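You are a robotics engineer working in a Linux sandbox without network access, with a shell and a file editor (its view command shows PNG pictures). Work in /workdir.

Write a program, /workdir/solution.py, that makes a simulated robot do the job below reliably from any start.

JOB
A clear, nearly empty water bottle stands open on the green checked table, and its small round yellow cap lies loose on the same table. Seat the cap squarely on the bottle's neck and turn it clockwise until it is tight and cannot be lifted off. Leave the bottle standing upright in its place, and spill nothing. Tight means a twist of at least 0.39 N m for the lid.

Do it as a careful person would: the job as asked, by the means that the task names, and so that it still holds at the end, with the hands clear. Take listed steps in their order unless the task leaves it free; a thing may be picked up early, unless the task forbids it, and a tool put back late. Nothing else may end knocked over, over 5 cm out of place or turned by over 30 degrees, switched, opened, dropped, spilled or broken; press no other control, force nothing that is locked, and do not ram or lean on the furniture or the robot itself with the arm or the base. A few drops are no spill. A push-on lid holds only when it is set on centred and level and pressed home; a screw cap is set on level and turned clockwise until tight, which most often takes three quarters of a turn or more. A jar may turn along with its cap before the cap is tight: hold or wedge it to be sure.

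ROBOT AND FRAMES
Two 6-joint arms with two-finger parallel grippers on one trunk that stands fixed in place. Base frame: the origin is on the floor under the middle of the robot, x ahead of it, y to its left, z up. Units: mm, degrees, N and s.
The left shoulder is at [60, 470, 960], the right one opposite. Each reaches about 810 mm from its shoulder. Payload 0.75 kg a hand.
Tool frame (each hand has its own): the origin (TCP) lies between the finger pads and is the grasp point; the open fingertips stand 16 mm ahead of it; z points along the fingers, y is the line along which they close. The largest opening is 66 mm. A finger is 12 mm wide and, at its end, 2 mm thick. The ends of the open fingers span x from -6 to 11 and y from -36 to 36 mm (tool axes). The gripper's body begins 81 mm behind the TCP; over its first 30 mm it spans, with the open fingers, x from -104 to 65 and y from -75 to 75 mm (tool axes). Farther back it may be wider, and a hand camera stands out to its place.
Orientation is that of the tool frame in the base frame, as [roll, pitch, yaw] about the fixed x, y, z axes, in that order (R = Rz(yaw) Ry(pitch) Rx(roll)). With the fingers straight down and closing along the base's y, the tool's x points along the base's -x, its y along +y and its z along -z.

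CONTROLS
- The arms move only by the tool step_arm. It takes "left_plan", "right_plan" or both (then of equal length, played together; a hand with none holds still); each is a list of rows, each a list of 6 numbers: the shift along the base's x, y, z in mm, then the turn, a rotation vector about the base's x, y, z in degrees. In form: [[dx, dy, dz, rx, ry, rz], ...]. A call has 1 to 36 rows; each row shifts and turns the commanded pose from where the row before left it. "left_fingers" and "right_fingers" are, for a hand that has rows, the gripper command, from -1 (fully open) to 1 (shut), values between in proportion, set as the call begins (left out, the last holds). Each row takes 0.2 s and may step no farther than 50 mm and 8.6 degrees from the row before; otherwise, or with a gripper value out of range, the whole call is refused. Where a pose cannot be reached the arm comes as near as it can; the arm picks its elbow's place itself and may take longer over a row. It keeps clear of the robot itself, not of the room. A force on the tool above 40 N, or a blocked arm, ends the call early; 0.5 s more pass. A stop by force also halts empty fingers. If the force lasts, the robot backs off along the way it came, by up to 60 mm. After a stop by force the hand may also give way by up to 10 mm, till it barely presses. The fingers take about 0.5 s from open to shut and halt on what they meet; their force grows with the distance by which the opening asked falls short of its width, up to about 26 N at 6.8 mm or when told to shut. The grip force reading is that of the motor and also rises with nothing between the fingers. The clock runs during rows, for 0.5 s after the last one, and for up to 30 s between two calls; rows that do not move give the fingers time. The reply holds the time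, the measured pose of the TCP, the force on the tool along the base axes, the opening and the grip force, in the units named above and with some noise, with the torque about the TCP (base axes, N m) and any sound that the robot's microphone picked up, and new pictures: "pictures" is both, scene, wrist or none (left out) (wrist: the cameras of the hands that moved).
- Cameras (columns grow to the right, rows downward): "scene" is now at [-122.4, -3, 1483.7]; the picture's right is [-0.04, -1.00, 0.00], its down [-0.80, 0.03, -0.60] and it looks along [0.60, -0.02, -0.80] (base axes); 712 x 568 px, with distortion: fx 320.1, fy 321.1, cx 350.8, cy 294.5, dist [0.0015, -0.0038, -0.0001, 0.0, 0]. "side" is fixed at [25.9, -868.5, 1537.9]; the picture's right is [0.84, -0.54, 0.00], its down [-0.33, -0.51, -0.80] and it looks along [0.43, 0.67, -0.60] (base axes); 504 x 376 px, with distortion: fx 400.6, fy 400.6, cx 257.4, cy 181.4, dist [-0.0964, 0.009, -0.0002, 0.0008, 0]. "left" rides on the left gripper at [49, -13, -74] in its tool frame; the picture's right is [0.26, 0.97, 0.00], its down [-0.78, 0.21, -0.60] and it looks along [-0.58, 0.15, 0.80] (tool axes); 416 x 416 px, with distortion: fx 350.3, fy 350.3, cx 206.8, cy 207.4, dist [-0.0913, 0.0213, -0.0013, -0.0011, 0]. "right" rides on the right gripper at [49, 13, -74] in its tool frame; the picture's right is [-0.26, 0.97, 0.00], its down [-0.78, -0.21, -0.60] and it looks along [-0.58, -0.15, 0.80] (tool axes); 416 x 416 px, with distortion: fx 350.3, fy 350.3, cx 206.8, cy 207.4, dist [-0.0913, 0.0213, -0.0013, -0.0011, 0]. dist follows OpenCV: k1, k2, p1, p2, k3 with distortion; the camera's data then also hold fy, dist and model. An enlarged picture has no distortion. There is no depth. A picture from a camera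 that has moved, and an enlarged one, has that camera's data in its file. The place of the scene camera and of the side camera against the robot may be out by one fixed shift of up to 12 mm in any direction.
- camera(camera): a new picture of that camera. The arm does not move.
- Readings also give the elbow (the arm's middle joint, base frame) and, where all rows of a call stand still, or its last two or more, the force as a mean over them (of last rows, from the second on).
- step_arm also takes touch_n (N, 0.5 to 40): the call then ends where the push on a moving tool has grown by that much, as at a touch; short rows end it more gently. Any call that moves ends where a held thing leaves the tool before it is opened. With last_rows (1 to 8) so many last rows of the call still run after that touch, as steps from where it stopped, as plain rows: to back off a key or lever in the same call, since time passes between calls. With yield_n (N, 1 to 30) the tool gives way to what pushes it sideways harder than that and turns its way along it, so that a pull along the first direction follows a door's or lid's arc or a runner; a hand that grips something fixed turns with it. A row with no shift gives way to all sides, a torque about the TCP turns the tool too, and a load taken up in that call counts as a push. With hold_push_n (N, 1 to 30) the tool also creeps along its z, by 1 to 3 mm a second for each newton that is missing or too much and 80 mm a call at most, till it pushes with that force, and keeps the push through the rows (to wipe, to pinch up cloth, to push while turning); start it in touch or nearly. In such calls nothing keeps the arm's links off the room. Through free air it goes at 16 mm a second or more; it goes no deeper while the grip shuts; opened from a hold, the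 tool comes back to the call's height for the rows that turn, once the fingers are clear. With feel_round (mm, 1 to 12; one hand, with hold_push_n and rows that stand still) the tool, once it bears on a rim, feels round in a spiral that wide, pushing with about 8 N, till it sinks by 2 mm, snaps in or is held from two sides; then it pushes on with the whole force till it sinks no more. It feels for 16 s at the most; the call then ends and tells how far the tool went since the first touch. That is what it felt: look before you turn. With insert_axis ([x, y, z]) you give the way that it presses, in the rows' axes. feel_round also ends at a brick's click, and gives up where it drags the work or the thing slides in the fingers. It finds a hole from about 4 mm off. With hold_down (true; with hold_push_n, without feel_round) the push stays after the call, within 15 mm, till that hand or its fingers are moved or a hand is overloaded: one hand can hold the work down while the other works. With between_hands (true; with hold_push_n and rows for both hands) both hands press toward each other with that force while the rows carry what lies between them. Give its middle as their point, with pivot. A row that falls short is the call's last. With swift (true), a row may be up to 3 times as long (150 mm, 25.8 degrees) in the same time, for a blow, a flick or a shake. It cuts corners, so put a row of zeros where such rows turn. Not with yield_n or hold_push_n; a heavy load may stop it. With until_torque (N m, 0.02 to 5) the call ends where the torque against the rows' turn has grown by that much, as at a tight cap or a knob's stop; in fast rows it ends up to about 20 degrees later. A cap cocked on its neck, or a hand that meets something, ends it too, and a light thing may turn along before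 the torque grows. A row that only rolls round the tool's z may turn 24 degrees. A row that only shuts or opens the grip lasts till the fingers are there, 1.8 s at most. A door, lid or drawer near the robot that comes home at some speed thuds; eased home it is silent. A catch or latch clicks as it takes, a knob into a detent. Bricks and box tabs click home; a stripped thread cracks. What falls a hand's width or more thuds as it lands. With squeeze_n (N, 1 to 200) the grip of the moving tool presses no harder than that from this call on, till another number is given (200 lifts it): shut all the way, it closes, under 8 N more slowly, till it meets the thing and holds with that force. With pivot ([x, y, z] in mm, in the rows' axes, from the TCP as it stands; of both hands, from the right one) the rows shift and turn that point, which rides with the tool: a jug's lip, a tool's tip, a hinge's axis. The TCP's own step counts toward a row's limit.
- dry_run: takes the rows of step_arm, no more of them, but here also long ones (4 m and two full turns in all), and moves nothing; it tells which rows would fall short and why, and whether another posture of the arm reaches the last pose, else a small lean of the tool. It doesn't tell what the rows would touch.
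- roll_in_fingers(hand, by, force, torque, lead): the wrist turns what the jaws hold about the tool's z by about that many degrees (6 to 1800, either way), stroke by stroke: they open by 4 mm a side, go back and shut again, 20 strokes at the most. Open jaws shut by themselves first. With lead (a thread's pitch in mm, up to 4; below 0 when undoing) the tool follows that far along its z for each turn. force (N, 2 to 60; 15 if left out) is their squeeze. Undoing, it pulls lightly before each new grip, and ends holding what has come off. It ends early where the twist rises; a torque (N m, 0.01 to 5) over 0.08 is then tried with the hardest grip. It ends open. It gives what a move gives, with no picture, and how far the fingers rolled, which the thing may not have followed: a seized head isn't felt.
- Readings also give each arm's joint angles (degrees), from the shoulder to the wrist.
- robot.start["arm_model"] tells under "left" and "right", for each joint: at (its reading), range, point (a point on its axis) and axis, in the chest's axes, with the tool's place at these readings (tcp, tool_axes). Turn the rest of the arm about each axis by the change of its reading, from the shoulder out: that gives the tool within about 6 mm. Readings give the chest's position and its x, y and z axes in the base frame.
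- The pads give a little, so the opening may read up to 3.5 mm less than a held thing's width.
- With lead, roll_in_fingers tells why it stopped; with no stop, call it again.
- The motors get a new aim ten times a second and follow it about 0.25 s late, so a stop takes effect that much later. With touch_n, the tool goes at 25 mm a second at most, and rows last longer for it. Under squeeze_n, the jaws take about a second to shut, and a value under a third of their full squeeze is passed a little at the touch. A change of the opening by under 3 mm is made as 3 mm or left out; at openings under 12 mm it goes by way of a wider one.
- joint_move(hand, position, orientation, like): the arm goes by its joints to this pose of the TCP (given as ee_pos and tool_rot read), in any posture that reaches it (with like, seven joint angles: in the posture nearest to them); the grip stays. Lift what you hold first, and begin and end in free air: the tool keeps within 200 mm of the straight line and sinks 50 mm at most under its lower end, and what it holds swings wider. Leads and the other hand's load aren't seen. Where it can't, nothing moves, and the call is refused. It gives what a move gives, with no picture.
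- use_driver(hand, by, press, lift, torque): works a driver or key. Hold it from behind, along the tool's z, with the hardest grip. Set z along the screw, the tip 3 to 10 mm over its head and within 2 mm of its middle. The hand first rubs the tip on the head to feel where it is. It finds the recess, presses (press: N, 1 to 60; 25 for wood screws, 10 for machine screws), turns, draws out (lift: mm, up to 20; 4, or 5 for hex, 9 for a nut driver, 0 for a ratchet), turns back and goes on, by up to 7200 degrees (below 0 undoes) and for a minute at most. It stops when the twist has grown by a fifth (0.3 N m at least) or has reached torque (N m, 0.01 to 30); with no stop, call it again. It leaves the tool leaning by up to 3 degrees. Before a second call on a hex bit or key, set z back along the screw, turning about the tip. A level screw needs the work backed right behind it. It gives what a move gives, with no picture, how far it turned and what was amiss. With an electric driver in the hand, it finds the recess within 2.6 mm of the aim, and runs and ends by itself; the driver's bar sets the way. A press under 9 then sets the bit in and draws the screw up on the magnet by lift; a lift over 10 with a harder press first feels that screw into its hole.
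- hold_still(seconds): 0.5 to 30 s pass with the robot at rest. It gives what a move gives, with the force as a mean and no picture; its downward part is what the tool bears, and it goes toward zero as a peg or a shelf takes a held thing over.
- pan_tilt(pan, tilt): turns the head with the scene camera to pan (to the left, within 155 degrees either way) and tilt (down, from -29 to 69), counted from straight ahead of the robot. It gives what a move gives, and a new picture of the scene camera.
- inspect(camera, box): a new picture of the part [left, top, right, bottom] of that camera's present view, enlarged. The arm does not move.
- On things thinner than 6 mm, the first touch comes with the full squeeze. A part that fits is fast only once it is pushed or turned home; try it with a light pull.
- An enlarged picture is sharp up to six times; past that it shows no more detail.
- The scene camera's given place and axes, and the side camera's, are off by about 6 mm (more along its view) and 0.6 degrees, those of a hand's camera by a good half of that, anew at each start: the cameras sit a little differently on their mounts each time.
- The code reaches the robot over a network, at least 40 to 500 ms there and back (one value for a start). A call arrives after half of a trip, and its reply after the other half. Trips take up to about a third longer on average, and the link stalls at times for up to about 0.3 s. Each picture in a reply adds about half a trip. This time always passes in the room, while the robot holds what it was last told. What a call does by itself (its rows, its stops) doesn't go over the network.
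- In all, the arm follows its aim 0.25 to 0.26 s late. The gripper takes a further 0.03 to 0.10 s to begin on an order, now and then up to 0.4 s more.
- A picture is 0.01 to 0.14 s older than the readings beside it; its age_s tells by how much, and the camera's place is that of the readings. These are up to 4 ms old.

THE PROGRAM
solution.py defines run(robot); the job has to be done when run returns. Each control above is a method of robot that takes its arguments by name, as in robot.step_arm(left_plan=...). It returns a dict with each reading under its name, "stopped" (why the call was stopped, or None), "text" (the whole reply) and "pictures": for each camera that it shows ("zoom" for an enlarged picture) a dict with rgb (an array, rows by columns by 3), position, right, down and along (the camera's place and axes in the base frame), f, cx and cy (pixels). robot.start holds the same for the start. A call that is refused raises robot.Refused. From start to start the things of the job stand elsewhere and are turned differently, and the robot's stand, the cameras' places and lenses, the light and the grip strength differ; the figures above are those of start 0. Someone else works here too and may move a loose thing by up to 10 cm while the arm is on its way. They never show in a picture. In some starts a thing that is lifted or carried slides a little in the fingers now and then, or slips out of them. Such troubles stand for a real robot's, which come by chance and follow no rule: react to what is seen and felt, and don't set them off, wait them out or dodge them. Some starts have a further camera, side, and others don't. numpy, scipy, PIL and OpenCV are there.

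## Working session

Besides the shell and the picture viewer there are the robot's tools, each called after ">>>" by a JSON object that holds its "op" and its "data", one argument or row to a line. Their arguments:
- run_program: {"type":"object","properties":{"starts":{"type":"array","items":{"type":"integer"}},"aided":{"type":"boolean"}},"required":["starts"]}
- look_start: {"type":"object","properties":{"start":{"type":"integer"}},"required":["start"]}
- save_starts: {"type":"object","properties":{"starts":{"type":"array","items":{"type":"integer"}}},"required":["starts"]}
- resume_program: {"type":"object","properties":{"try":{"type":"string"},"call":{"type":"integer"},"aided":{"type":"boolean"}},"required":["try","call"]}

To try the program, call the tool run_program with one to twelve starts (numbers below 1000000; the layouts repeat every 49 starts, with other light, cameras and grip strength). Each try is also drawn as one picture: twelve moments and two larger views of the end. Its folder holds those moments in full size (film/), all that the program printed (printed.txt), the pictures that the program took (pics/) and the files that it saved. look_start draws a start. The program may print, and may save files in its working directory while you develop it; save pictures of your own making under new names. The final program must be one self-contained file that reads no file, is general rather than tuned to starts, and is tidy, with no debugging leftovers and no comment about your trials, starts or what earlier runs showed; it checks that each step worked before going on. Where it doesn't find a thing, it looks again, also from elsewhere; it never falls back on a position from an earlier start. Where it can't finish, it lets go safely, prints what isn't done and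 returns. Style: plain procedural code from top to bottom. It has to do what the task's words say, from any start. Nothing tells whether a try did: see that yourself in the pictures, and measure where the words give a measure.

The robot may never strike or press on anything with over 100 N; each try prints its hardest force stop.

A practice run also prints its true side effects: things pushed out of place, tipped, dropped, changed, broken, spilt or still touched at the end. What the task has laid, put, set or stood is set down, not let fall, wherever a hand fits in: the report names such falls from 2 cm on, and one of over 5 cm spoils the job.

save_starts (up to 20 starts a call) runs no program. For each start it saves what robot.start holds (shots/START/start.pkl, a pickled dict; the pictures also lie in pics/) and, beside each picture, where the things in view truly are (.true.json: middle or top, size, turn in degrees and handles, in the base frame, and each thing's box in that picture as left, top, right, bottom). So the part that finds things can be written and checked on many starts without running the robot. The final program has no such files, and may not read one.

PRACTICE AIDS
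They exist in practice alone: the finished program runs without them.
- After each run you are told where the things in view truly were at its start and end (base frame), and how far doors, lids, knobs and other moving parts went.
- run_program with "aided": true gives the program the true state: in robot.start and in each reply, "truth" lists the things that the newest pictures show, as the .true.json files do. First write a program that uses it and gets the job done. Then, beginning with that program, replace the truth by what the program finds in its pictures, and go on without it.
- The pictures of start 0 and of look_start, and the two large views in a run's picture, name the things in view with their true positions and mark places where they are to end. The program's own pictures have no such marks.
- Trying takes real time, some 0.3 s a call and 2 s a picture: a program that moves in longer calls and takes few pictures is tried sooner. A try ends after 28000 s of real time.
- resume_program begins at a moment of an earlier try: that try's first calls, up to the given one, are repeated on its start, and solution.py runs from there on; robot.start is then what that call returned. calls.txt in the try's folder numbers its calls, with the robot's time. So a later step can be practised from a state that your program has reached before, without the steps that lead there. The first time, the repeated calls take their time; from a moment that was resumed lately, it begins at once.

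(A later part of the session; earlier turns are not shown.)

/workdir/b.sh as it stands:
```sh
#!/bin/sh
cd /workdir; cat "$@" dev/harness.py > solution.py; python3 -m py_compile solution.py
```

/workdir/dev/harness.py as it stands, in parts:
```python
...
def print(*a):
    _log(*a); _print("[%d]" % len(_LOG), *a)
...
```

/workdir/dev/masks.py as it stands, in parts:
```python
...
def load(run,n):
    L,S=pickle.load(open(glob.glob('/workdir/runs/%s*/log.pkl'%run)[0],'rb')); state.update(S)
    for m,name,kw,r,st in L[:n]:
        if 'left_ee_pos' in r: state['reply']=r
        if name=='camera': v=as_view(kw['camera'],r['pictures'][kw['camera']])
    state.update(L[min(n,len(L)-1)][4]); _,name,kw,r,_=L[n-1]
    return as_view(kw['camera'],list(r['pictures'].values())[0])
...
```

>>> {"op": "run_program", "data": {
  "starts": [607722,166250,889266,110608,915967,105544,340463,806850,863560,696367,514202,757375]
}}

```text
start 607722: the program ran to its end; ended at 349 s after 238 calls; force stops 0; side effects: none; picture: runs/036_start607722/film.png
truly, at the start (base frame, mm): water bottle middle [418.0, -142.0, 856.0], turned -47.0 degrees; lid middle [400.0, 150.0, 756.0], turned -90.0 degrees; ballpoint pen middle [554.0, -48.0, 755.0], turned -73.0 degrees; notebook leaf middle [604.0, -321.0, 750.0], its own corners [[512.0, -257.0, 750.0], [512.0, -387.0, 750.0], [696.0, -386.0, 752.0], [696.0, -256.0, 752.0]], 100% lying open
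truly, at the end (base frame, mm): water bottle middle [421.0, -141.0, 856.0], turned -54.0 degrees; lid middle [421.0, -141.0, 960.0], turned 52.0 degrees; notebook leaf middle [604.0, -321.0, 750.0], its own corners [[512.0, -257.0, 750.0], [512.0, -387.0, 750.0], [696.0, -386.0, 752.0], [696.0, -256.0, 752.0]], 100% lying open; packing tape roll middle [594.0, 421.0, 776.0], turned -34.0 degrees; packing tape roll middle [577.0, 552.0, 776.0], turned -38.0 degrees; tape dispenser middle [627.0, 404.0, 783.0], turned -34.0 degrees; tape dispenser middle [609.0, 533.0, 783.0], turned -38.0 degrees
truly, parts that move: pen button slides from 0 (shut) to 5 (open) mm: -0 at the start, -0 to -0 on the way, -0 at the end; printer power button slides from 0 (shut) to 2 (open) mm: -0 at the start, -0 to -0 on the way, -0 at the end; printer test button slides from 0 (shut) to 2 (open) mm: -0 at the start, -0 to -0 on the way, -0 at the end; printer feed button slides from 0 (shut) to 2 (open) mm: -0 at the start, -0 to -0 on the way, -0 at the end; printer lid turns from 0 (shut) to 112 (open) degrees: 0.3 at the start, 0.3 to 0.3 on the way, 0.3 at the end; lid release button slides from 0 (shut) to 3 (open) mm: -0 at the start, -0 to -0 on the way, -0 at the end; dispenser roller turns from 0 (shut) to 360 (open) degrees: 0 at the start, 0 to 0 on the way, 0 at the end; dispenser roller turns from 0 (shut) to 360 (open) degrees: 0 at the start, 0 to 0 on the way, 0 at the end
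The cap is tight, with 0.55 N m.
The bottle stands in its place, within 3 mm.

start 166250: the program ran to its end; ended at 314 s after 280 calls; force stops 0; side effects: none; picture: runs/036_start166250/film.png
truly, at the start (base frame, mm): water bottle middle [476.0, -34.0, 856.0], turned 165.0 degrees; lid middle [450.0, 100.0, 756.0], turned -90.0 degrees; pen button middle [537.0, -117.0, 755.0], slid to -0.0 (shut 0.0, open 5.0)
truly, at the end (base frame, mm): water bottle middle [472.0, -34.0, 856.0], turned 161.0 degrees; lid middle [472.0, -34.0, 960.0], turned 51.0 degrees; notebook leaf middle [654.0, -372.0, 750.0], its own corners [[561.0, -307.0, 750.0], [561.0, -437.0, 750.0], [746.0, -437.0, 752.0], [746.0, -307.0, 752.0]], 100% lying open
truly, parts that move: pen button slides from 0 (shut) to 5 (open) mm: -0 at the start, -0 to -0 on the way, -0 at the end; printer power button slides from 0 (shut) to 2 (open) mm: -0 at the start, -0 to -0 on the way, -0 at the end; printer test button slides from 0 (shut) to 2 (open) mm: -0 at the start, -0 to -0 on the way, -0 at the end; printer feed button slides from 0 (shut) to 2 (open) mm: -0 at the start, -0 to -0 on the way, -0 at the end; printer lid turns from 0 (shut) to 112 (open) degrees: 0.3 at the start, 0.3 to 0.3 on the way, 0.3 at the end; lid release button slides from 0 (shut) to 3 (open) mm: -0 at the start, -0 to -0 on the way, -0 at the end; dispenser roller turns from 0 (shut) to 360 (open) degrees: 0 at the start, 0 to 0 on the way, 0 at the end; dispenser roller turns from 0 (shut) to 360 (open) degrees: 0 at the start, 0 to 0 on the way, 0 at the end
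The cap is tight, with 0.59 N m.
The bottle stands in its place, within 4 mm.

start 889266: the program ran to its end; ended at 346 s after 282 calls; force stops 0; side effects: none; picture: runs/036_start889266/film.png
truly, at the start (base frame, mm): water bottle middle [386.0, 5.0, 856.0], turned 174.0 degrees; lid middle [450.0, 100.0, 756.0], turned -90.0 degrees; pen button middle [537.0, -117.0, 755.0], slid to -0.0 (shut 0.0, open 5.0)
truly, at the end (base frame, mm): water bottle middle [382.0, 10.0, 856.0], turned 173.0 degrees; notebook leaf middle [654.0, -371.0, 750.0], its own corners [[562.0, -307.0, 750.0], [562.0, -437.0, 750.0], [746.0, -436.0, 752.0], [746.0, -306.0, 752.0]], 100% lying open; lid middle [382.0, 10.0, 960.0], turned 49.0 degrees
truly, parts that move: pen button slides from 0 (shut) to 5 (open) mm: -0 at the start, -0 to -0 on the way, -0 at the end; printer power button slides from 0 (shut) to 2 (open) mm: -0 at the start, -0 to -0 on the way, -0 at the end; printer test button slides from 0 (shut) to 2 (open) mm: -0 at the start, -0 to -0 on the way, -0 at the end; printer feed button slides from 0 (shut) to 2 (open) mm: -0 at the start, -0 to -0 on the way, -0 at the end; printer lid turns from 0 (shut) to 112 (open) degrees: 0.3 at the start, 0.3 to 0.3 on the way, 0.3 at the end; lid release button slides from 0 (shut) to 3 (open) mm: -0 at the start, -0 to -0 on the way, -0 at the end; dispenser roller turns from 0 (shut) to 360 (open) degrees: 0 at the start, 0 to 0 on the way, 0 at the end; dispenser roller turns from 0 (shut) to 360 (open) degrees: 0 at the start, 0 to 0 on the way, 0 at the end
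The cap is tight, with 0.59 N m.
The bottle stands in its place, within 8 mm.

start 110608: the program ran to its end; ended at 280 s after 244 calls; force stops 0; side effects: none; picture: runs/036_start110608/film.png
truly, at the start (base frame, mm): water bottle middle [431.0, -91.0, 856.0], turned -71.0 degrees; lid middle [450.0, 150.0, 756.0], turned -90.0 degrees; ballpoint pen middle [604.0, -48.0, 755.0], turned -73.0 degrees
truly, at the end (base frame, mm): water bottle middle [435.0, -89.0, 856.0], turned -70.0 degrees; lid middle [435.0, -89.0, 960.0], turned 51.0 degrees; notebook leaf middle [654.0, -321.0, 750.0], its own corners [[562.0, -257.0, 750.0], [562.0, -387.0, 750.0], [746.0, -386.0, 752.0], [746.0, -256.0, 752.0]], 100% lying open
truly, parts that move: pen button slides from 0 (shut) to 5 (open) mm: -0 at the start, -0 to -0 on the way, -0 at the end; printer power button slides from 0 (shut) to 2 (open) mm: -0 at the start, -0 to -0 on the way, -0 at the end; printer test button slides from 0 (shut) to 2 (open) mm: -0 at the start, -0 to -0 on the way, -0 at the end; printer feed button slides from 0 (shut) to 2 (open) mm: -0 at the start, -0 to -0 on the way, -0 at the end; printer lid turns from 0 (shut) to 112 (open) degrees: 0.3 at the start, 0.3 to 0.3 on the way, 0.3 at the end; lid release button slides from 0 (shut) to 3 (open) mm: -0 at the start, -0 to -0 on the way, -0 at the end; dispenser roller turns from 0 (shut) to 360 (open) degrees: 0 at the start, 0 to 0 on the way, 0 at the end
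The cap is tight, with 0.52 N m.
The bottle stands in its place, within 5 mm.

start 915967: the program ran to its end; ended at 454 s after 289 calls; force stops 0; side effects: none; picture: runs/036_start915967/film.png
truly, at the start (base frame, mm): water bottle middle [384.0, -37.0, 856.0], turned -166.0 degrees; lid middle [400.0, 150.0, 756.0], turned -90.0 degrees; pen button middle [487.0, -67.0, 755.0], slid to -0.0 (shut 0.0, open 5.0); ballpoint pen middle [554.0, -48.0, 755.0], turned -73.0 degrees
truly, at the end (base frame, mm): water bottle middle [385.0, -33.0, 856.0], turned -179.0 degrees; lid middle [385.0, -33.0, 960.0], turned 48.0 degrees; notebook leaf middle [604.0, -322.0, 750.0], its own corners [[511.0, -257.0, 750.0], [511.0, -387.0, 750.0], [696.0, -387.0, 752.0], [696.0, -257.0, 752.0]], 100% lying open; packing tape roll middle [594.0, 421.0, 776.0], turned -34.0 degrees; packing tape roll middle [577.0, 552.0, 776.0], turned -38.0 degrees; tape dispenser middle [627.0, 404.0, 783.0], turned -34.0 degrees; tape dispenser middle [609.0, 533.0, 783.0], turned -38.0 degrees
truly, parts that move: pen button slides from 0 (shut) to 5 (open) mm: -0 at the start, -0 to -0 on the way, -0 at the end; printer power button slides from 0 (shut) to 2 (open) mm: -0 at the start, -0 to -0 on the way, -0 at the end; printer test button slides from 0 (shut) to 2 (open) mm: -0 at the start, -0 to -0 on the way, -0 at the end; printer feed button slides from 0 (shut) to 2 (open) mm: -0 at the start, -0 to -0 on the way, -0 at the end; printer lid turns from 0 (shut) to 112 (open) degrees: 0.3 at the start, 0.3 to 0.3 on the way, 0.3 at the end; lid release button slides from 0 (shut) to 3 (open) mm: -0 at the start, -0 to -0 on the way, -0 at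 the end; dispenser roller turns from 0 (shut) to 360 (open) degrees: 0 at the start, 0 to 0 on the way, 0 at the end; dispenser roller turns from 0 (shut) to 360 (open) degrees: 0 at the start, 0 to 0 on the way, 0 at the end
The cap is tight, with 0.56 N m.
The bottle stands in its place, within 5 mm.

start 105544: the program ran to its end; ended at 380 s after 260 calls; force stops 0; side effects: none; picture: runs/036_start105544/film.png
truly, at the start (base frame, mm): water bottle middle [532.0, -132.0, 856.0], turned 4.0 degrees; lid middle [500.0, 100.0, 756.0], turned -90.0 degrees
truly, at the end (base frame, mm): water bottle middle [530.0, -133.0, 856.0], turned 1.0 degrees; lid middle [530.0, -133.0, 960.0], turned 47.0 degrees
truly, parts that move: printer power button slides from 0 (shut) to 2 (open) mm: -0 at the start, -0 to -0 on the way, -0 at the end; printer test button slides from 0 (shut) to 2 (open) mm: -0 at the start, -0 to -0 on the way, -0 at the end; pen button slides from 0 (shut) to 5 (open) mm: -0 at the start, -0 to -0 on the way, -0 at the end; printer lid turns from 0 (shut) to 112 (open) degrees: 0.3 at the start, 0.3 to 0.3 on the way, 0.3 at the end; lid release button slides from 0 (shut) to 3 (open) mm: -0 at the start, -0 to -0 on the way, -0 at the end; printer feed button slides from 0 (shut) to 2 (open) mm: -0 at the start, -0 to -0 on the way, -0 at the end; dispenser roller turns from 0 (shut) to 360 (open) degrees: 0 at the start, 0 to 0 on the way, 0 at the end; dispenser roller turns from 0 (shut) to 360 (open) degrees: 0 at the start, 0 to 0 on the way, 0 at the end
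The cap is tight, with 0.59 N m.
The bottle stands in its place, within 5 mm.

start 340463: the program ran to its end; ended at 424 s after 319 calls; force stops 0; side effects: none; picture: runs/036_start340463/film.png
truly, at the start (base frame, mm): water bottle middle [604.0, 32.0, 856.0], turned -126.0 degrees; lid middle [500.0, 100.0, 756.0], turned -90.0 degrees
truly, at the end (base frame, mm): water bottle middle [601.0, 35.0, 856.0], turned -126.0 degrees
truly, parts that move: printer power button slides from 0 (shut) to 2 (open) mm: -0 at the start, -0 to -0 on the way, -0 at the end; printer test button slides from 0 (shut) to 2 (open) mm: -0 at the start, -0 to -0 on the way, -0 at the end; printer feed button slides from 0 (shut) to 2 (open) mm: -0 at the start, -0 to -0 on the way, -0 at the end; printer lid turns from 0 (shut) to 112 (open) degrees: 0.3 at the start, 0.3 to 0.3 on the way, 0.3 at the end; dispenser roller turns from 0 (shut) to 360 (open) degrees: 0 at the start, 0 to 0 on the way, 0 at the end; pen button slides from 0 (shut) to 5 (open) mm: -0 at the start, -0 to -0 on the way, -0 at the end; dispenser roller turns from 0 (shut) to 360 (open) degrees: 0 at the start, 0 to 0 on the way, 0 at the end; dispenser roller turns from 0 (shut) to 360 (open) degrees: 0 at the start, 0 to 0 on the way, 0 at the end
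Gripping the bottle again: the bottle has slid in the fingers
The cap is tight, with 0.58 N m.
The bottle stands in its place, within 6 mm.

start 806850: the program ran to its end; ended at 338 s after 281 calls; force stops 0; side effects: none; picture: runs/036_start806850/film.png
truly, at the start (base frame, mm): water bottle middle [475.0, -7.0, 856.0], turned -70.0 degrees; lid middle [450.0, 100.0, 756.0], turned -90.0 degrees; pen button middle [537.0, -117.0, 755.0], slid to -0.0 (shut 0.0, open 5.0)
truly, at the end (base frame, mm): water bottle middle [476.0, -3.0, 856.0], turned -72.0 degrees; notebook leaf middle [654.0, -372.0, 750.0], its own corners [[561.0, -307.0, 750.0], [561.0, -437.0, 750.0], [746.0, -437.0, 752.0], [746.0, -307.0, 752.0]], 100% lying open; lid middle [476.0, -3.0, 960.0], turned 47.0 degrees
truly, parts that move: pen button slides from 0 (shut) to 5 (open) mm: -0 at the start, -0 to -0 on the way, -0 at the end; printer power button slides from 0 (shut) to 2 (open) mm: -0 at the start, -0 to -0 on the way, -0 at the end; printer test button slides from 0 (shut) to 2 (open) mm: -0 at the start, -0 to -0 on the way, -0 at the end; printer feed button slides from 0 (shut) to 2 (open) mm: -0 at the start, -0 to -0 on the way, -0 at the end; printer lid turns from 0 (shut) to 112 (open) degrees: 0.3 at the start, 0.3 to 0.3 on the way, 0.3 at the end; lid release button slides from 0 (shut) to 3 (open) mm: -0 at the start, -0 to -0 on the way, -0 at the end; dispenser roller turns from 0 (shut) to 360 (open) degrees: 0 at the start, 0 to 0 on the way, 0 at the end; dispenser roller turns from 0 (shut) to 360 (open) degrees: 0 at the start, 0 to 0 on the way, 0 at the end
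The cap is tight, with 0.58 N m.
The bottle stands in its place, within 5 mm.

start 863560: the program ran to its end; ended at 333 s after 262 calls; force stops 0; side effects: none; picture: runs/036_start863560/film.png
truly, at the start (base frame, mm): water bottle middle [472.0, -129.0, 856.0], turned -28.0 degrees; lid middle [500.0, 100.0, 756.0], turned -90.0 degrees
truly, at the end (base frame, mm): water bottle middle [469.0, -124.0, 856.0], turned -28.0 degrees; lid middle [469.0, -124.0, 960.0], turned 50.0 degrees; notebook leaf middle [704.0, -372.0, 750.0], its own corners [[611.0, -307.0, 750.0], [611.0, -437.0, 750.0], [796.0, -437.0, 752.0], [796.0, -307.0, 752.0]], 100% lying open
truly, parts that move: pen button slides from 0 (shut) to 5 (open) mm: -0 at the start, -0 to -0 on the way, -0 at the end; printer lid turns from 0 (shut) to 112 (open) degrees: 0.3 at the start, 0.3 to 0.3 on the way, 0.3 at the end; lid release button slides from 0 (shut) to 3 (open) mm: -0 at the start, -0 to -0 on the way, -0 at the end; printer power button slides from 0 (shut) to 2 (open) mm: -0 at the start, -0 to -0 on the way, -0 at the end; printer test button slides from 0 (shut) to 2 (open) mm: -0 at the start, -0 to -0 on the way, -0 at the end; printer feed button slides from 0 (shut) to 2 (open) mm: -0 at the start, -0 to -0 on the way, -0 at the end; dispenser roller turns from 0 (shut) to 360 (open) degrees: 0 at the start, 0 to 0 on the way, 0 at the end; dispenser roller turns from 0 (shut) to 360 (open) degrees: 0 at the start, 0 to 0 on the way, 0 at the end
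The cap is tight, with 0.55 N m.
The bottle stands in its place, within 6 mm.

start 696367: the program ran to its end; ended at 127 s after 149 calls; force stops 0; side effects: water bottle tipped; spilled 15 ml or g; water bottle was pushed out of place; something was spilt; picture: runs/036_start696367/film.png
truly, at the start (base frame, mm): water bottle middle [409.0, -99.0, 856.0], turned -81.0 degrees; lid middle [500.0, 100.0, 756.0], turned -90.0 degrees; pen button middle [587.0, -117.0, 755.0], slid to -0.0 (shut 0.0, open 5.0); ballpoint pen middle [654.0, -98.0, 755.0], turned -73.0 degrees
truly, at the end (base frame, mm): water bottle middle [439.0, -17.0, 782.0], turned -11.0 degrees
truly, parts that move: pen button slides from 0 (shut) to 5 (open) mm: -0 at the start, -0 to -0 on the way, -0 at the end; printer power button slides from 0 (shut) to 2 (open) mm: -0 at the start, -0 to -0 on the way, -0 at the end; printer test button slides from 0 (shut) to 2 (open) mm: -0 at the start, -0 to -0 on the way, -0 at the end; printer feed button slides from 0 (shut) to 2 (open) mm: -0 at the start, -0 to -0 on the way, -0 at the end; lid release button slides from 0 (shut) to 3 (open) mm: -0 at the start, -0 to -0 on the way, -0 at the end; printer lid turns from 0 (shut) to 112 (open) degrees: 0.3 at the start, 0.3 to 0.3 on the way, 0.3 at the end; dispenser roller turns from 0 (shut) to 360 (open) degrees: 0 at the start, 0 to 0 on the way, 0 at the end; dispenser roller turns from 0 (shut) to 360 (open) degrees: 0 at the start, 0 to 0 on the way, 0 at the end
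Gripping the bottle again: the bottle has slid in the fingers
Gripping the bottle again: the right arm was stopped in row 5 (right hand): the held thing left the tool; the commanded pose is now the measured one
Taking the bottle again: the right hand is empty
Not done: screwing the cap on tight, as the bottle is not to be seen standing on the table.
Taking the bottle again: the right hand is empty
Not done: standing the bottle back in its place, as the bottle is not to be seen standing on the table.

start 514202: the program ran to its end; ended at 342 s after 290 calls; force stops 0; side effects: none; picture: runs/036_start514202/film.png
truly, at the start (base frame, mm): water bottle middle [528.0, -1.0, 856.0], turned 175.0 degrees; lid middle [450.0, 100.0, 756.0], turned -90.0 degrees; pen button middle [537.0, -117.0, 755.0], slid to -0.0 (shut 0.0, open 5.0)
truly, at the end (base frame, mm): water bottle middle [531.0, -1.0, 856.0], turned 177.0 degrees; notebook leaf middle [654.0, -371.0, 750.0], its own corners [[562.0, -307.0, 750.0], [562.0, -437.0, 750.0], [746.0, -436.0, 752.0], [746.0, -306.0, 752.0]], 100% lying open; lid middle [531.0, -1.0, 960.0], turned 49.0 degrees
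truly, parts that move: pen button slides from 0 (shut) to 5 (open) mm: -0 at the start, -0 to -0 on the way, -0 at the end; printer power button slides from 0 (shut) to 2 (open) mm: -0 at the start, -0 to -0 on the way, -0 at the end; printer feed button slides from 0 (shut) to 2 (open) mm: -0 at the start, -0 to -0 on the way, -0 at the end; printer lid turns from 0 (shut) to 112 (open) degrees: 0.3 at the start, 0.3 to 0.3 on the way, 0.3 at the end; lid release button slides from 0 (shut) to 3 (open) mm: -0 at the start, -0 to -0 on the way, -0 at the end; dispenser roller turns from 0 (shut) to 360 (open) degrees: 0 at the start, 0 to 0 on the way, 0 at the end; printer test button slides from 0 (shut) to 2 (open) mm: -0 at the start, -0 to -0 on the way, -0 at the end; dispenser roller turns from 0 (shut) to 360 (open) degrees: 0 at the start, 0 to 0 on the way, 0 at the end
The cap is tight, with 0.61 N m.
The bottle stands in its place, within 3 mm.

start 757375: the program ran to its end; ended at 395 s after 277 calls; force stops 0; side effects: none; picture: runs/036_start757375/film.png
truly, at the start (base frame, mm): water bottle middle [385.0, 61.0, 856.0], turned -148.0 degrees; packing tape roll middle [644.0, 421.0, 776.0], turned -34.0 degrees; lid middle [450.0, 150.0, 756.0], turned -90.0 degrees; tape dispenser middle [677.0, 404.0, 783.0], turned -34.0 degrees; packing tape roll middle [627.0, 552.0, 776.0], turned -38.0 degrees; pen button middle [537.0, -67.0, 755.0], slid to -0.0 (shut 0.0, open 5.0); dispenser roller middle [709.0, 362.0, 780.0], turned to 0.0 degrees (shut 0.0, open 360.0); tape dispenser middle [659.0, 533.0, 783.0], turned -38.0 degrees; dispenser roller middle [688.0, 488.0, 780.0], turned to 0.0 degrees (shut 0.0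, open 360.0); full paper roll middle [668.0, 183.0, 778.0], turned 60.0 degrees; torn backing paper middle [772.0, 498.0, 815.0], its own corners [[700.0, 546.0, 815.0], [703.0, 456.0, 812.0], [858.0, 455.0, 811.0], [785.0, 537.0, 814.0]], 100% lying open; ballpoint pen middle [604.0, -48.0, 755.0], turned -73.0 degrees
truly, at the end (base frame, mm): water bottle middle [386.0, 61.0, 856.0], turned -151.0 degrees; lid middle [386.0, 61.0, 960.0], turned 48.0 degrees; notebook leaf middle [654.0, -322.0, 750.0], its own corners [[561.0, -257.0, 750.0], [561.0, -387.0, 750.0], [746.0, -387.0, 752.0], [746.0, -257.0, 752.0]], 100% lying open
truly, parts that move: pen button slides from 0 (shut) to 5 (open) mm: -0 at the start, -0 to -0 on the way, -0 at the end; dispenser roller turns from 0 (shut) to 360 (open) degrees: 0 at the start, 0 to 0 on the way, 0 at the end; dispenser roller turns from 0 (shut) to 360 (open) degrees: 0 at the start, 0 to 0 on the way, 0 at the end; printer power button slides from 0 (shut) to 2 (open) mm: -0 at the start, -0 to -0 on the way, -0 at the end; printer test button slides from 0 (shut) to 2 (open) mm: -0 at the start, -0 to -0 on the way, -0 at the end; printer feed button slides from 0 (shut) to 2 (open) mm: -0 at the start, -0 to -0 on the way, -0 at the end; printer lid turns from 0 (shut) to 112 (open) degrees: 0.3 at the start, 0.3 to 0.3 on the way, 0.3 at the end; lid release button slides from 0 (shut) to 3 (open) mm: -0 at the start, -0 to -0 on the way, -0 at the end
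The cap is tight, with 0.56 N m.
The bottle stands in its place, within 1 mm.
```

View /workdir/runs/036_start696367/film.png

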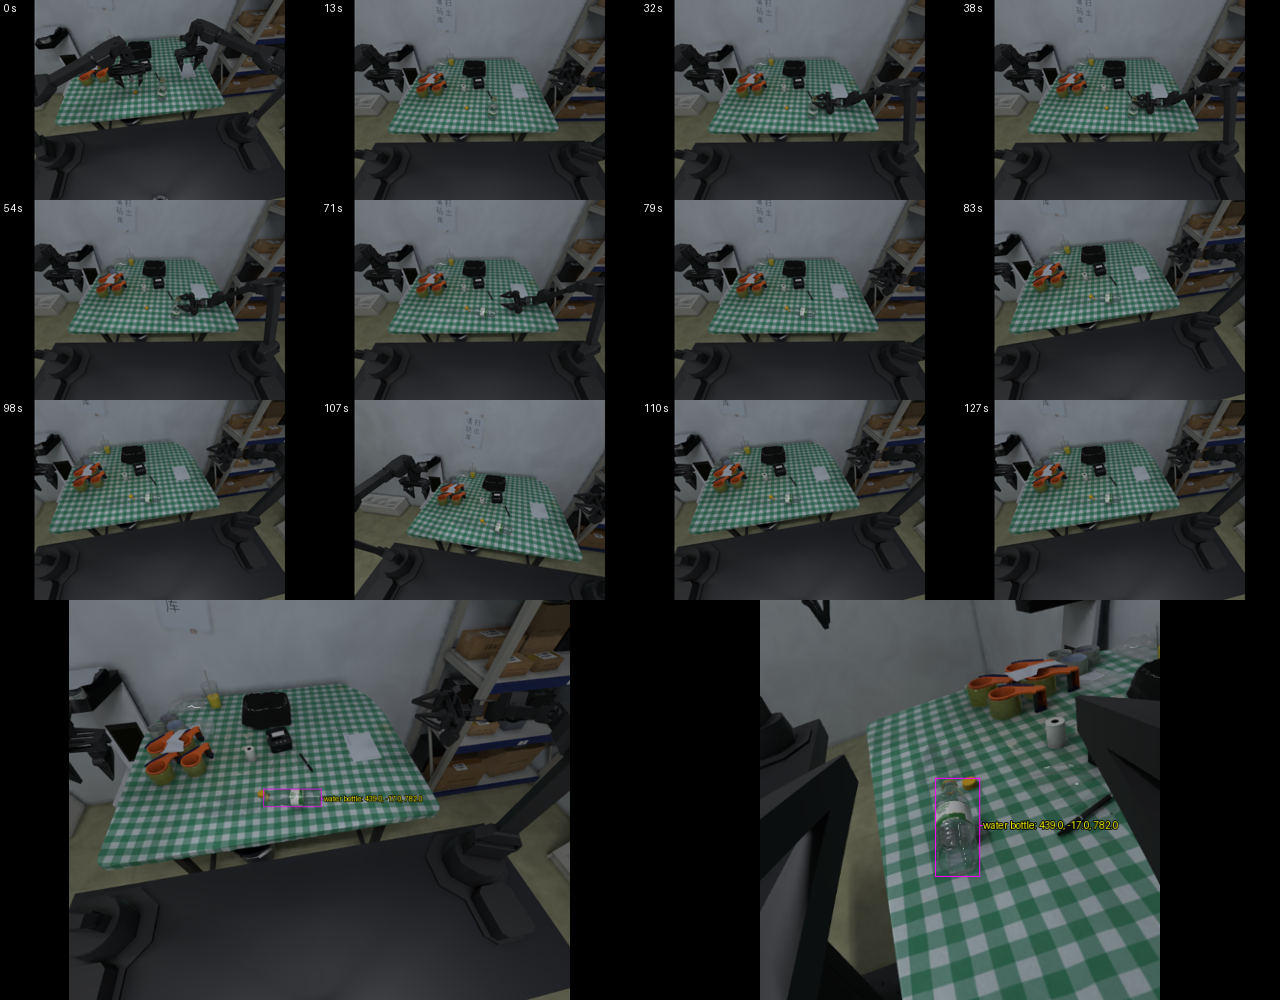

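```bash
cd /workdir && cut -c1-220 runs/036_start696367/calls.txt | sed -n 55,112p; ls runs/036_start696367/pics | wc -l
```

```text
55 56.8 s inspect
56 58.0 s step_arm
57 58.1 s camera
58 58.4 s inspect
59 60.3 s step_arm
60 62.0 s step_arm
61 63.8 s step_arm
62 65.5 s step_arm
63 66.9 s step_arm
64 67.0 s camera
65 67.4 s inspect
66 69.2 s step_arm
67 71.2 s step_arm
68 73.3 s step_arm
69 75.3 s step_arm
70 77.5 s step_arm
71 78.5 s pan_tilt
72 78.6 s camera
73 78.8 s inspect
74 79.0 s inspect
75 79.2 s inspect
76 79.5 s inspect
77 80.9 s pan_tilt
78 81.0 s camera
79 81.1 s inspect
80 81.3 s inspect
81 81.6 s inspect
82 81.8 s inspect
83 83.2 s pan_tilt
84 83.3 s camera
85 83.5 s inspect
86 83.7 s inspect
87 83.9 s inspect
88 84.1 s inspect
89 87.0 s step_arm
90 87.1 s camera
91 87.3 s camera
92 87.5 s inspect
93 87.7 s inspect
94 88.0 s inspect
95 90.4 s step_arm
96 90.4 s camera
97 90.7 s camera
98 90.8 s inspect
99 91.0 s inspect
100 94.5 s step_arm
101 94.5 s camera
102 94.9 s camera
103 95.0 s inspect
104 95.2 s inspect
105 95.3 s inspect
106 98.3 s step_arm
107 99.9 s step_arm
108 101.0 s step_arm
109 102.6 s step_arm
110 103.7 s step_arm
111 104.9 s pan_tilt
112 105.0 s camera
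202
```

```bash
cd /workdir && cp solution.py dev/final_v1.py && ./b.sh dev/core.py dev/job.py && cat v.sh t.sh
```

```text
#!/bin/sh
# v.sh run from to : compact view of the log
cd /workdir; f=$(ls -d runs/$1*)/full.txt
awk -v a=${2:-0} -v b=${3:-9999} '/^ *[0-9]+ /{n=$1} n>=a&&n<=b' $f | grep -v "${4:-^    fit\|^    lean\|^    mount\|camera \[\|inspect \[}" | sed 's/ M \[[^]]*\]//; s/{.right_fingers.*}//; s/{.left_fingers.*}//; s/{.hold_push.*}//; s/  */ /g; s/\.0 t/ t/g; s/, /,/g' | cut -c1-200
#!/bin/sh
# t.sh "run n n" "run n" ... : tile pictures from several runs in one row/column
cd /workdir; i=0; F=""
for a in "$@"; do i=$((i+1)); O=t$i python3 dev/pic.py $a; F="$F my/t$i.png"; done
python3 - $F <<'P'
import cv2,sys,numpy as np
ims=[cv2.imread(f) for f in sys.argv[1:]]
rows=[];cur=[]
for im in ims:
    if cur and (sum(i.shape[1] for i in cur)+im.shape[1]>1700 or im.shape[0]!=cur[0].shape[0]): rows.append(np.hstack(cur));cur=[]
    cur.append(im)
rows.append(np.hstack(cur)); W=max(r.shape[1] for r in rows)
cv2.imwrite('my/a.png',np.vstack([np.pad(r,((0,0),(0,W-r.shape[1]),(0,0))) for r in rows]))
P
```

>>> {"op": "run_program", "data": {
  "starts": [696367],
  "aided": true
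}}

```text
start 696367: the program ran to its end; ended at 367 s after 326 calls; force stops 0; side effects: none; picture: runs/037_start696367/film.png
truly, at the start (base frame, mm): water bottle middle [409.0, -99.0, 856.0], turned -81.0 degrees; lid middle [500.0, 100.0, 756.0], turned -90.0 degrees; pen button middle [587.0, -117.0, 755.0], slid to -0.0 (shut 0.0, open 5.0); ballpoint pen middle [654.0, -98.0, 755.0], turned -73.0 degrees
truly, at the end (base frame, mm): water bottle middle [409.0, -101.0, 856.0], turned -83.0 degrees; lid middle [409.0, -101.0, 960.0], turned 54.0 degrees
truly, parts that move: pen button slides from 0 (shut) to 5 (open) mm: -0 at the start, -0 to -0 on the way, -0 at the end; printer power button slides from 0 (shut) to 2 (open) mm: -0 at the start, -0 to -0 on the way, -0 at the end; printer test button slides from 0 (shut) to 2 (open) mm: -0 at the start, -0 to -0 on the way, -0 at the end; printer feed button slides from 0 (shut) to 2 (open) mm: -0 at the start, -0 to -0 on the way, -0 at the end; lid release button slides from 0 (shut) to 3 (open) mm: -0 at the start, -0 to -0 on the way, -0 at the end; printer lid turns from 0 (shut) to 112 (open) degrees: 0.3 at the start, 0.3 to 0.3 on the way, 0.3 at the end; dispenser roller turns from 0 (shut) to 360 (open) degrees: 0 at the start, 0 to 0 on the way, 0 at the end; dispenser roller turns from 0 (shut) to 360 (open) degrees: 0 at the start, 0 to 0 on the way, 0 at the end
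[105] Gripping the bottle again: the bottle has slid in the fingers
[133] Gripping the bottle again: the bottle has slid in the fingers
[258] The cap is tight, with 0.57 N m.
[324] The bottle stands in its place, within 2 mm.
```

```bash
cd /workdir && sed -n 22,70p runs/036_start696367/calls.txt | tr '\n' ';'; echo; ls runs/036_start696367/pics | grep png | sed -n 10,50p | tr '\n' ' '; cat runs/036_start696367/printed.txt; cat runs/036_start696367/pics/$(ls runs/036_start696367/pics | grep json | sed -n 30p)
```

```text
22 26.4 s step_arm;23 27.5 s step_arm;24 27.6 s camera;25 28.0 s inspect;26 29.9 s step_arm;27 31.7 s step_arm;28 33.4 s step_arm;29 35.2 s step_arm;30 36.2 s pan_tilt;31 36.3 s camera;32 36.5 s inspect;33 36.7 s inspect;34 38.0 s pan_tilt;35 38.1 s camera;36 38.2 s inspect;37 38.5 s inspect;38 40.0 s step_arm;39 40.0 s camera;40 40.3 s inspect;41 42.0 s step_arm;42 43.1 s step_arm;43 44.5 s step_arm;44 45.9 s step_arm;45 47.2 s step_arm;46 48.5 s step_arm;47 49.5 s step_arm;48 51.3 s step_arm;49 52.6 s step_arm;50 53.8 s step_arm;51 54.9 s step_arm;52 56.1 s step_arm;53 56.1 s camera;54 56.6 s inspect;55 56.8 s inspect;56 58.0 s step_arm;57 58.1 s camera;58 58.4 s inspect;59 60.3 s step_arm;60 62.0 s step_arm;61 63.8 s step_arm;62 65.5 s step_arm;63 66.9 s step_arm;64 67.0 s camera;65 67.4 s inspect;66 69.2 s step_arm;67 71.2 s step_arm;68 73.3 s step_arm;69 75.3 s step_arm;70 77.5 s step_arm;
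010_zoom.png 013_right.png 014_zoom.png 015_zoom.png 018_right.png 019_zoom.png 021_right.png 022_zoom.png 027_right.png 028_zoom.png 034_scene.png 035_scene.png 036_zoom.png 037_zoom.png 038_scene.png 039_scene.png 040_zoom.png 041_zoom.png 043_right.png 044_zoom.png 060_right.png 061_zoom.png 062_zoom.png 064_right.png 065_zoom.png 073_right.png 074_zoom.png 082_scene.png 083_scene.png 084_zoom.png 085_zoom.png 086_zoom.png 087_zoom.png 088_scene.png 089_scene.png 090_zoom.png 091_zoom.png 092_zoom.png 093_zoom.png 094_scene.png 095_scene.png Gripping the bottle again: the bottle has slid in the fingers
Gripping the bottle again: the right arm was stopped in row 5 (right hand): the held thing left the tool; the commanded pose is now the measured one
Taking the bottle again: the right hand is empty
Not done: screwing the cap on tight, as the bottle is not to be seen standing on the table.
Taking the bottle again: the right hand is empty
Not done: standing the bottle back in its place, as the bottle is not to be seen standing on the table.
{"position": [401.5, -200.9, 976.3], "right": [0.943, -0.0762, -0.3239], "down": [-0.3022, -0.6033, -0.7381], "along": [-0.1392, 0.794, -0.5919], "f": 350.3, "cx": 206.8, "cy": 207.4, "fy": 350.3, "dist": [-0.0913, 0.0213, -0.0013, -0.0011, 0], "model": "radial", "age_s": 0.019}
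```

```bash
cd /workdir && python3 - <<'E'
import cv2,numpy as np,json
d='runs/036_start696367/pics/'
fs=['027_right','043_right','060_right','064_right','073_right']
ims=[cv2.imread(d+f+'.png') for f in fs]
ims=[cv2.convertScaleAbs(i,alpha=1.5) for i in ims]
for f,i in zip(fs,ims):
    cv2.putText(i,f,(5,20),0,0.6,(0,255,255),2); print(f,json.load(open(d+f+'.json'))['position'])
ims.append(np.zeros_like(ims[0]))
cv2.imwrite('my/a.png',np.vstack([np.hstack(ims[:3]),np.hstack(ims[3:])]))
E
```

```text
027_right [411.6, -175.9, 975.9]
043_right [411.7, -175.3, 990.7]
060_right [401.5, -200.9, 976.3]
064_right [413.0, -198.3, 976.6]
073_right [412.8, -198.0, 993.8]
```

View /workdir/my/a.png

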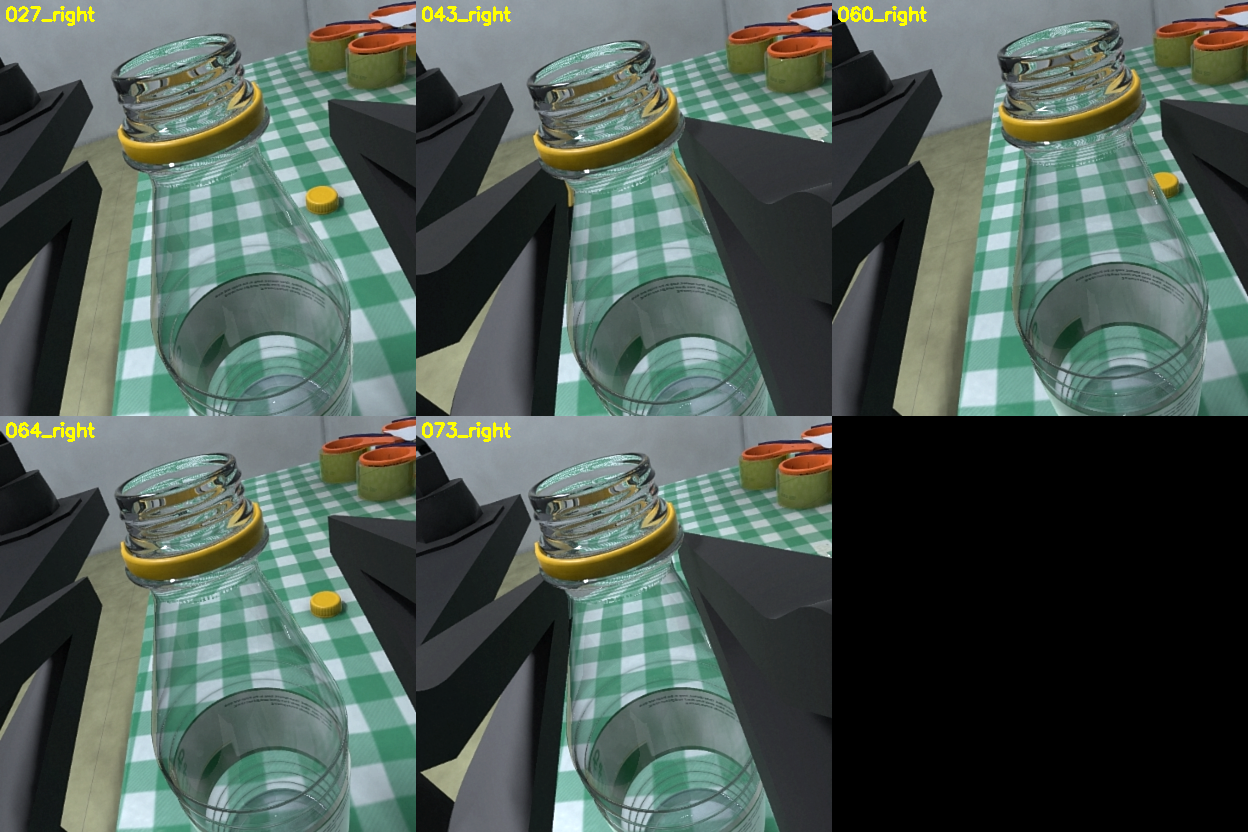

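```bash
cd /workdir && cat > dev/e40.py <<'E'
def run(robot):
    import numpy as np
    def show(r):
        t=[(x['centre'],x['tilt']) for x in (r.get('truth') or []) if x['name']=='water bottle']
        print(r['clock'],r['right_ee_pos'],r['right_opening'],r['right_grasp_force'],r['stopped'],t)
    show(robot.start)
    print(robot.start['text'][:300])
    for k in range(8):
        r=robot.step_arm(right_plan=[[-3,-6,0,0,0,0]],pictures='wrist'); show(r)
E
cp dev/e40.py solution.py
```

```text
(no output)
```

>>> {"op": "resume_program", "data": {
  "try": "036_start696367",
  "call": 66,
  "aided": true
}}

```text
start 696367: the program ran to its end; ended at 76 s after 8 calls; force stops 0; side effects: water bottle tipped; spilled 15 ml or g; water bottle was pushed out of place; something was spilt; picture: runs/038_start696367/film.png
truly, at the start (base frame, mm): water bottle middle [409.0, -99.0, 856.0], turned -81.0 degrees; lid middle [500.0, 100.0, 756.0], turned -90.0 degrees; pen button middle [587.0, -117.0, 755.0], slid to -0.0 (shut 0.0, open 5.0); ballpoint pen middle [654.0, -98.0, 755.0], turned -73.0 degrees
truly, at the end (base frame, mm): water bottle middle [439.0, -17.0, 782.0], turned -11.0 degrees; ballpoint pen middle [654.0, -98.0, 755.0], turned -73.0 degrees; lid middle [500.0, 100.0, 756.0], turned -90.0 degrees; notebook leaf middle [704.0, -372.0, 750.0], its own corners [[611.0, -307.0, 750.0], [611.0, -437.0, 750.0], [796.0, -437.0, 752.0], [796.0, -307.0, 752.0]], 100% lying open
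truly, parts that move: pen button slides from 0 (shut) to 5 (open) mm: -0 at the start, -0 to -0 on the way, -0 at the end; printer power button slides from 0 (shut) to 2 (open) mm: -0 at the start, -0 to -0 on the way, -0 at the end; printer test button slides from 0 (shut) to 2 (open) mm: -0 at the start, -0 to -0 on the way, -0 at the end; printer feed button slides from 0 (shut) to 2 (open) mm: -0 at the start, -0 to -0 on the way, -0 at the end; lid release button slides from 0 (shut) to 3 (open) mm: -0 at the start, -0 to -0 on the way, -0 at the end; printer lid turns from 0 (shut) to 112 (open) degrees: 0.3 at the start, 0.3 to 0.3 on the way, 0.3 at the end
69.2 [380.6, -148.3, 953.6] 0.0 23.2 stopped in row 5 (right hand): the held thing left the tool; the commanded pose is now the measured one [([425.0, -13.0, 783.0], 90)]
clock: 69.2
left_ee_pos: [328.3, 421.7, 1105.9]
left_tool_rot: [-178.7, 0.2, 179.8]
left_force: [2.3, -0.8, 2.0]
left_mean force: [2.6, -0.61, 0.22]
left_moment: [0.04, 0.27, 0.0]
left_opening: 66.0
left_grasp_force: 0.0
left_joint angles: [9.3, -16.0, 0.0, 98.2, 1.3, 97.5, 9.3]
left_elbow: [35.0, 4
70.0 [379.6, -152.0, 951.1] 0.0 23.7 None [([438.0, -17.0, 782.0], 90)]
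70.8 [376.5, -158.3, 947.4] 0.0 23.5 None [([439.0, -17.0, 782.0], 90)]
71.6 [373.7, -163.9, 947.2] 0.0 23.4 None [([439.0, -17.0, 782.0], 90)]
72.4 [370.6, -169.1, 946.5] 0.0 23.5 None [([439.0, -17.0, 782.0], 90)]
73.2 [367.3, -176.1, 947.2] 0.0 24.1 None [([439.0, -17.0, 782.0], 90)]
74.0 [364.2, -182.8, 948.4] 0.0 23.3 None [([439.0, -17.0, 782.0], 90)]
74.7 [362.2, -188.2, 948.2] 0.0 23.8 None [([439.0, -17.0, 782.0], 90)]
75.5 [358.8, -194.4, 948.5] 0.0 23.3 None [([439.0, -17.0, 782.0], 90)]
```

```bash
cd /workdir && cat dev/slides.py | head -40; python3 dev/slides.py 034 2>&1 | cut -c1-220 | head -30
cat > dev/e40.py <<'E'
def run(robot):
    def show(r):
        t=[(x['centre'],x['tilt']) for x in (r.get('truth') or []) if x['name']=='water bottle']
        print(r['clock'],r['right_ee_pos'],r['right_opening'],r['right_grasp_force'],r['right_force'],(r['stopped'] or '')[:30],t)
    show(robot.start)
    for k in range(5):
        r=robot.step_arm(right_plan=[[-3,-6,0,0,0,0]]); show(r)
        for j in range(4):
            show(robot.camera(camera='right'))
        if r['right_opening']<5: break
E
cp dev/e40.py solution.py
```

```text
import pickle,sys,glob,numpy as np
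for d in sorted(sum([glob.glob('/workdir/runs/%s*'%a) for a in sys.argv[1:]],[])):
    L,S=pickle.load(open(d+'/log.pkl','rb')); s=''; prev=None; aloft=0; way=0; mt=0
    for n,name,kw,r,st in L:
        if name=='step_arm':
            b=[t for t in r.get('truth') or [] if t['name']=='water bottle']
            if b: mt=max(mt,b[0]['tilt'])
            if b and 15<r['right_opening']<38:
                b=b[0]; v=(r['right_ee_pos'][2]-b['centre'][2],b['tilt'],r['right_opening'],b['centre'][2]-856,r['clock'],np.array(r['right_ee_pos']))
                if prev is not None and (v[3]>3 or prev[3]>3): aloft+=v[4]-prev[4]; way+=np.linalg.norm(v[5]-prev[5])
                if prev is not None and (abs(v[0]-prev[0])>4 or abs(v[2]-prev[2])>1): s+=' | %d %.0fs %.0fmm: d%+.0f z%d>%d t%d o%.0f>%.0f'%(n,aloft,way,v[0]-prev[0],prev[3],v[3],v[1],prev[2],v[2])
                prev=v
            else: prev=None
    print(d.split('/')[-1],'grip %.0f aloft %.0fs %.0fmm maxtilt %d'%(max(r.get('right_grasp_force',0) for _,_,_,r,_ in L),aloft,way,mt),s)
034_start33 grip 33 aloft 58s 599mm maxtilt 2 
034_start34 grip 32 aloft 88s 839mm maxtilt 3 
034_start35 grip 34 aloft 122s 675mm maxtilt 3 
034_start37 grip 30 aloft 68s 745mm maxtilt 3 
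034_start38 grip 34 aloft 87s 854mm maxtilt 3  | 42 8s 52mm: d+25 z18>1 t1 o30>25 | 120 29s 250mm: d+19 z17>4 t0 o30>22 | 292 64s 636mm: d+4 z20>24 t2 o31>29
034_start39 grip 34 aloft 90s 623mm maxtilt 2 
034_start41 grip 34 aloft 58s 583mm maxtilt 2 
034_start42 grip 34 aloft 91s 711mm maxtilt 2 
034_start43 grip 34 aloft 121s 934mm maxtilt 3  | 40 0s 0mm: d+18 z1>1 t1 o29>23 | 126 30s 230mm: d+17 z14>4 t3 o30>22 | 298 71s 594mm: d+12 z1>1 t0 o32>26 | 316 71s 594mm: d+3 z1>1 t1 o31>29 | 317 72s 610mm: d+5 z1>12 t
034_start44 grip 34 aloft 91s 765mm maxtilt 5  | 42 9s 23mm: d+22 z21>1 t0 o30>23 | 134 42s 345mm: d+1 z20>18 t4 o29>28
034_start45 grip 31 aloft 76s 764mm maxtilt 3 
034_start46 grip 34 aloft 85s 666mm maxtilt 3  | 56 4s 22mm: d+21 z9>1 t1 o31>22 | 79 9s 78mm: d+22 z17>1 t1 o30>21
```

>>> {"op": "resume_program", "data": {
  "try": "036_start696367",
  "call": 65,
  "aided": true
}}

```text
start 696367: the program crashed; ended at 68 s after 2 calls; force stops 0; side effects: water bottle is still touched; picture: runs/039_start696367/film.png
truly, at the start (base frame, mm): water bottle middle [409.0, -99.0, 856.0], turned -81.0 degrees; lid middle [500.0, 100.0, 756.0], turned -90.0 degrees; pen button middle [587.0, -117.0, 755.0], slid to -0.0 (shut 0.0, open 5.0); ballpoint pen middle [654.0, -98.0, 755.0], turned -73.0 degrees
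truly, at the end (base frame, mm): water bottle middle [404.0, -126.0, 873.0], turned -86.0 degrees; ballpoint pen middle [654.0, -98.0, 755.0], turned -73.0 degrees; lid middle [500.0, 100.0, 756.0], turned -90.0 degrees; printer power button middle [755.0, -24.0, 796.0], slid to -0.0 (shut 0.0, open 2.0); printer test button middle [751.0, -6.0, 796.0], slid to -0.0 (shut 0.0, open 2.0); printer feed button middle [748.0, 13.0, 796.0], slid to -0.0 (shut 0.0, open 2.0); notebook leaf middle [704.0, -372.0, 750.0], its own corners [[611.0, -307.0, 750.0], [611.0, -437.0, 750.0], [796.0, -437.0, 752.0], [796.0, -307.0, 752.0]], 100% lying open; label printer middle [793.0, 2.0, 775.0], turned -80.0 degrees; paper end middle [796.0, 1.0, 790.0], its own corners [[797.0, 30.0, 764.0], [806.0, -25.0, 764.0], [813.0, -24.0, 808.0], [804.0, 31.0, 808.0]], 40% lying open; full paper roll middle [718.0, 133.0, 778.0], turned 60.0 degrees
truly, parts that move: pen button slides from 0 (shut) to 5 (open) mm: -0 at the start, -0 to -0 on the way, -0 at the end; printer power button slides from 0 (shut) to 2 (open) mm: -0 at the start, -0 to -0 on the way, -0 at the end; printer test button slides from 0 (shut) to 2 (open) mm: -0 at the start, -0 to -0 on the way, -0 at the end; printer feed button slides from 0 (shut) to 2 (open) mm: -0 at the start, -0 to -0 on the way, -0 at the end; lid release button slides from 0 (shut) to 3 (open) mm: -0 at the start, -0 to -0 on the way, -0 at the end; printer lid turns from 0 (shut) to 112 (open) degrees: 0.3 at the start, 0.3 to 0.3 on the way, 0.3 at the end
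67.4 [400.9, -124.2, 944.1] 30.6 29.7 [10.9, 6.6, -11.9]  [([405.0, -121.0, 874.0], 0)]
68.2 [399.8, -129.0, 943.7] 30.6 30.2 [13.3, 8.0, -10.5]  [([404.0, -126.0, 873.0], 1)]
Traceback (most recent call last):
  File "solution.py", line 9, in run
    show(robot.camera(camera='right'))
    ~~~~^^^^^^^^^^^^^^^^^^^^^^^^^^^^^^
  File "solution.py", line 4, in show
    print(r['clock'],r['right_ee_pos'],r['right_opening'],r['right_grasp_force'],r['right_force'],(r['stopped'] or '')[:30],t)
          ~^^^^^^^^^
KeyError: 'clock'
```

```bash
cd /workdir && cat > dev/e40.py <<'E'
def run(robot):
    def show(r):
        t=[(x['centre'],x['tilt']) for x in (r.get('truth') or []) if x['name']=='water bottle']
        print(r.get('clock'),r.get('right_ee_pos'),r.get('right_opening'),r.get('right_grasp_force'),(r['stopped'] or '')[:30],t)
    for k in range(5):
        r=robot.step_arm(right_plan=[[-3,-6,0,0,0,0]]); show(r)
        if r['right_opening']<5: break
        for j in range(5):
            show(robot.camera(camera='right'))
E
cp dev/e40.py solution.py
```

```text
(no output)
```

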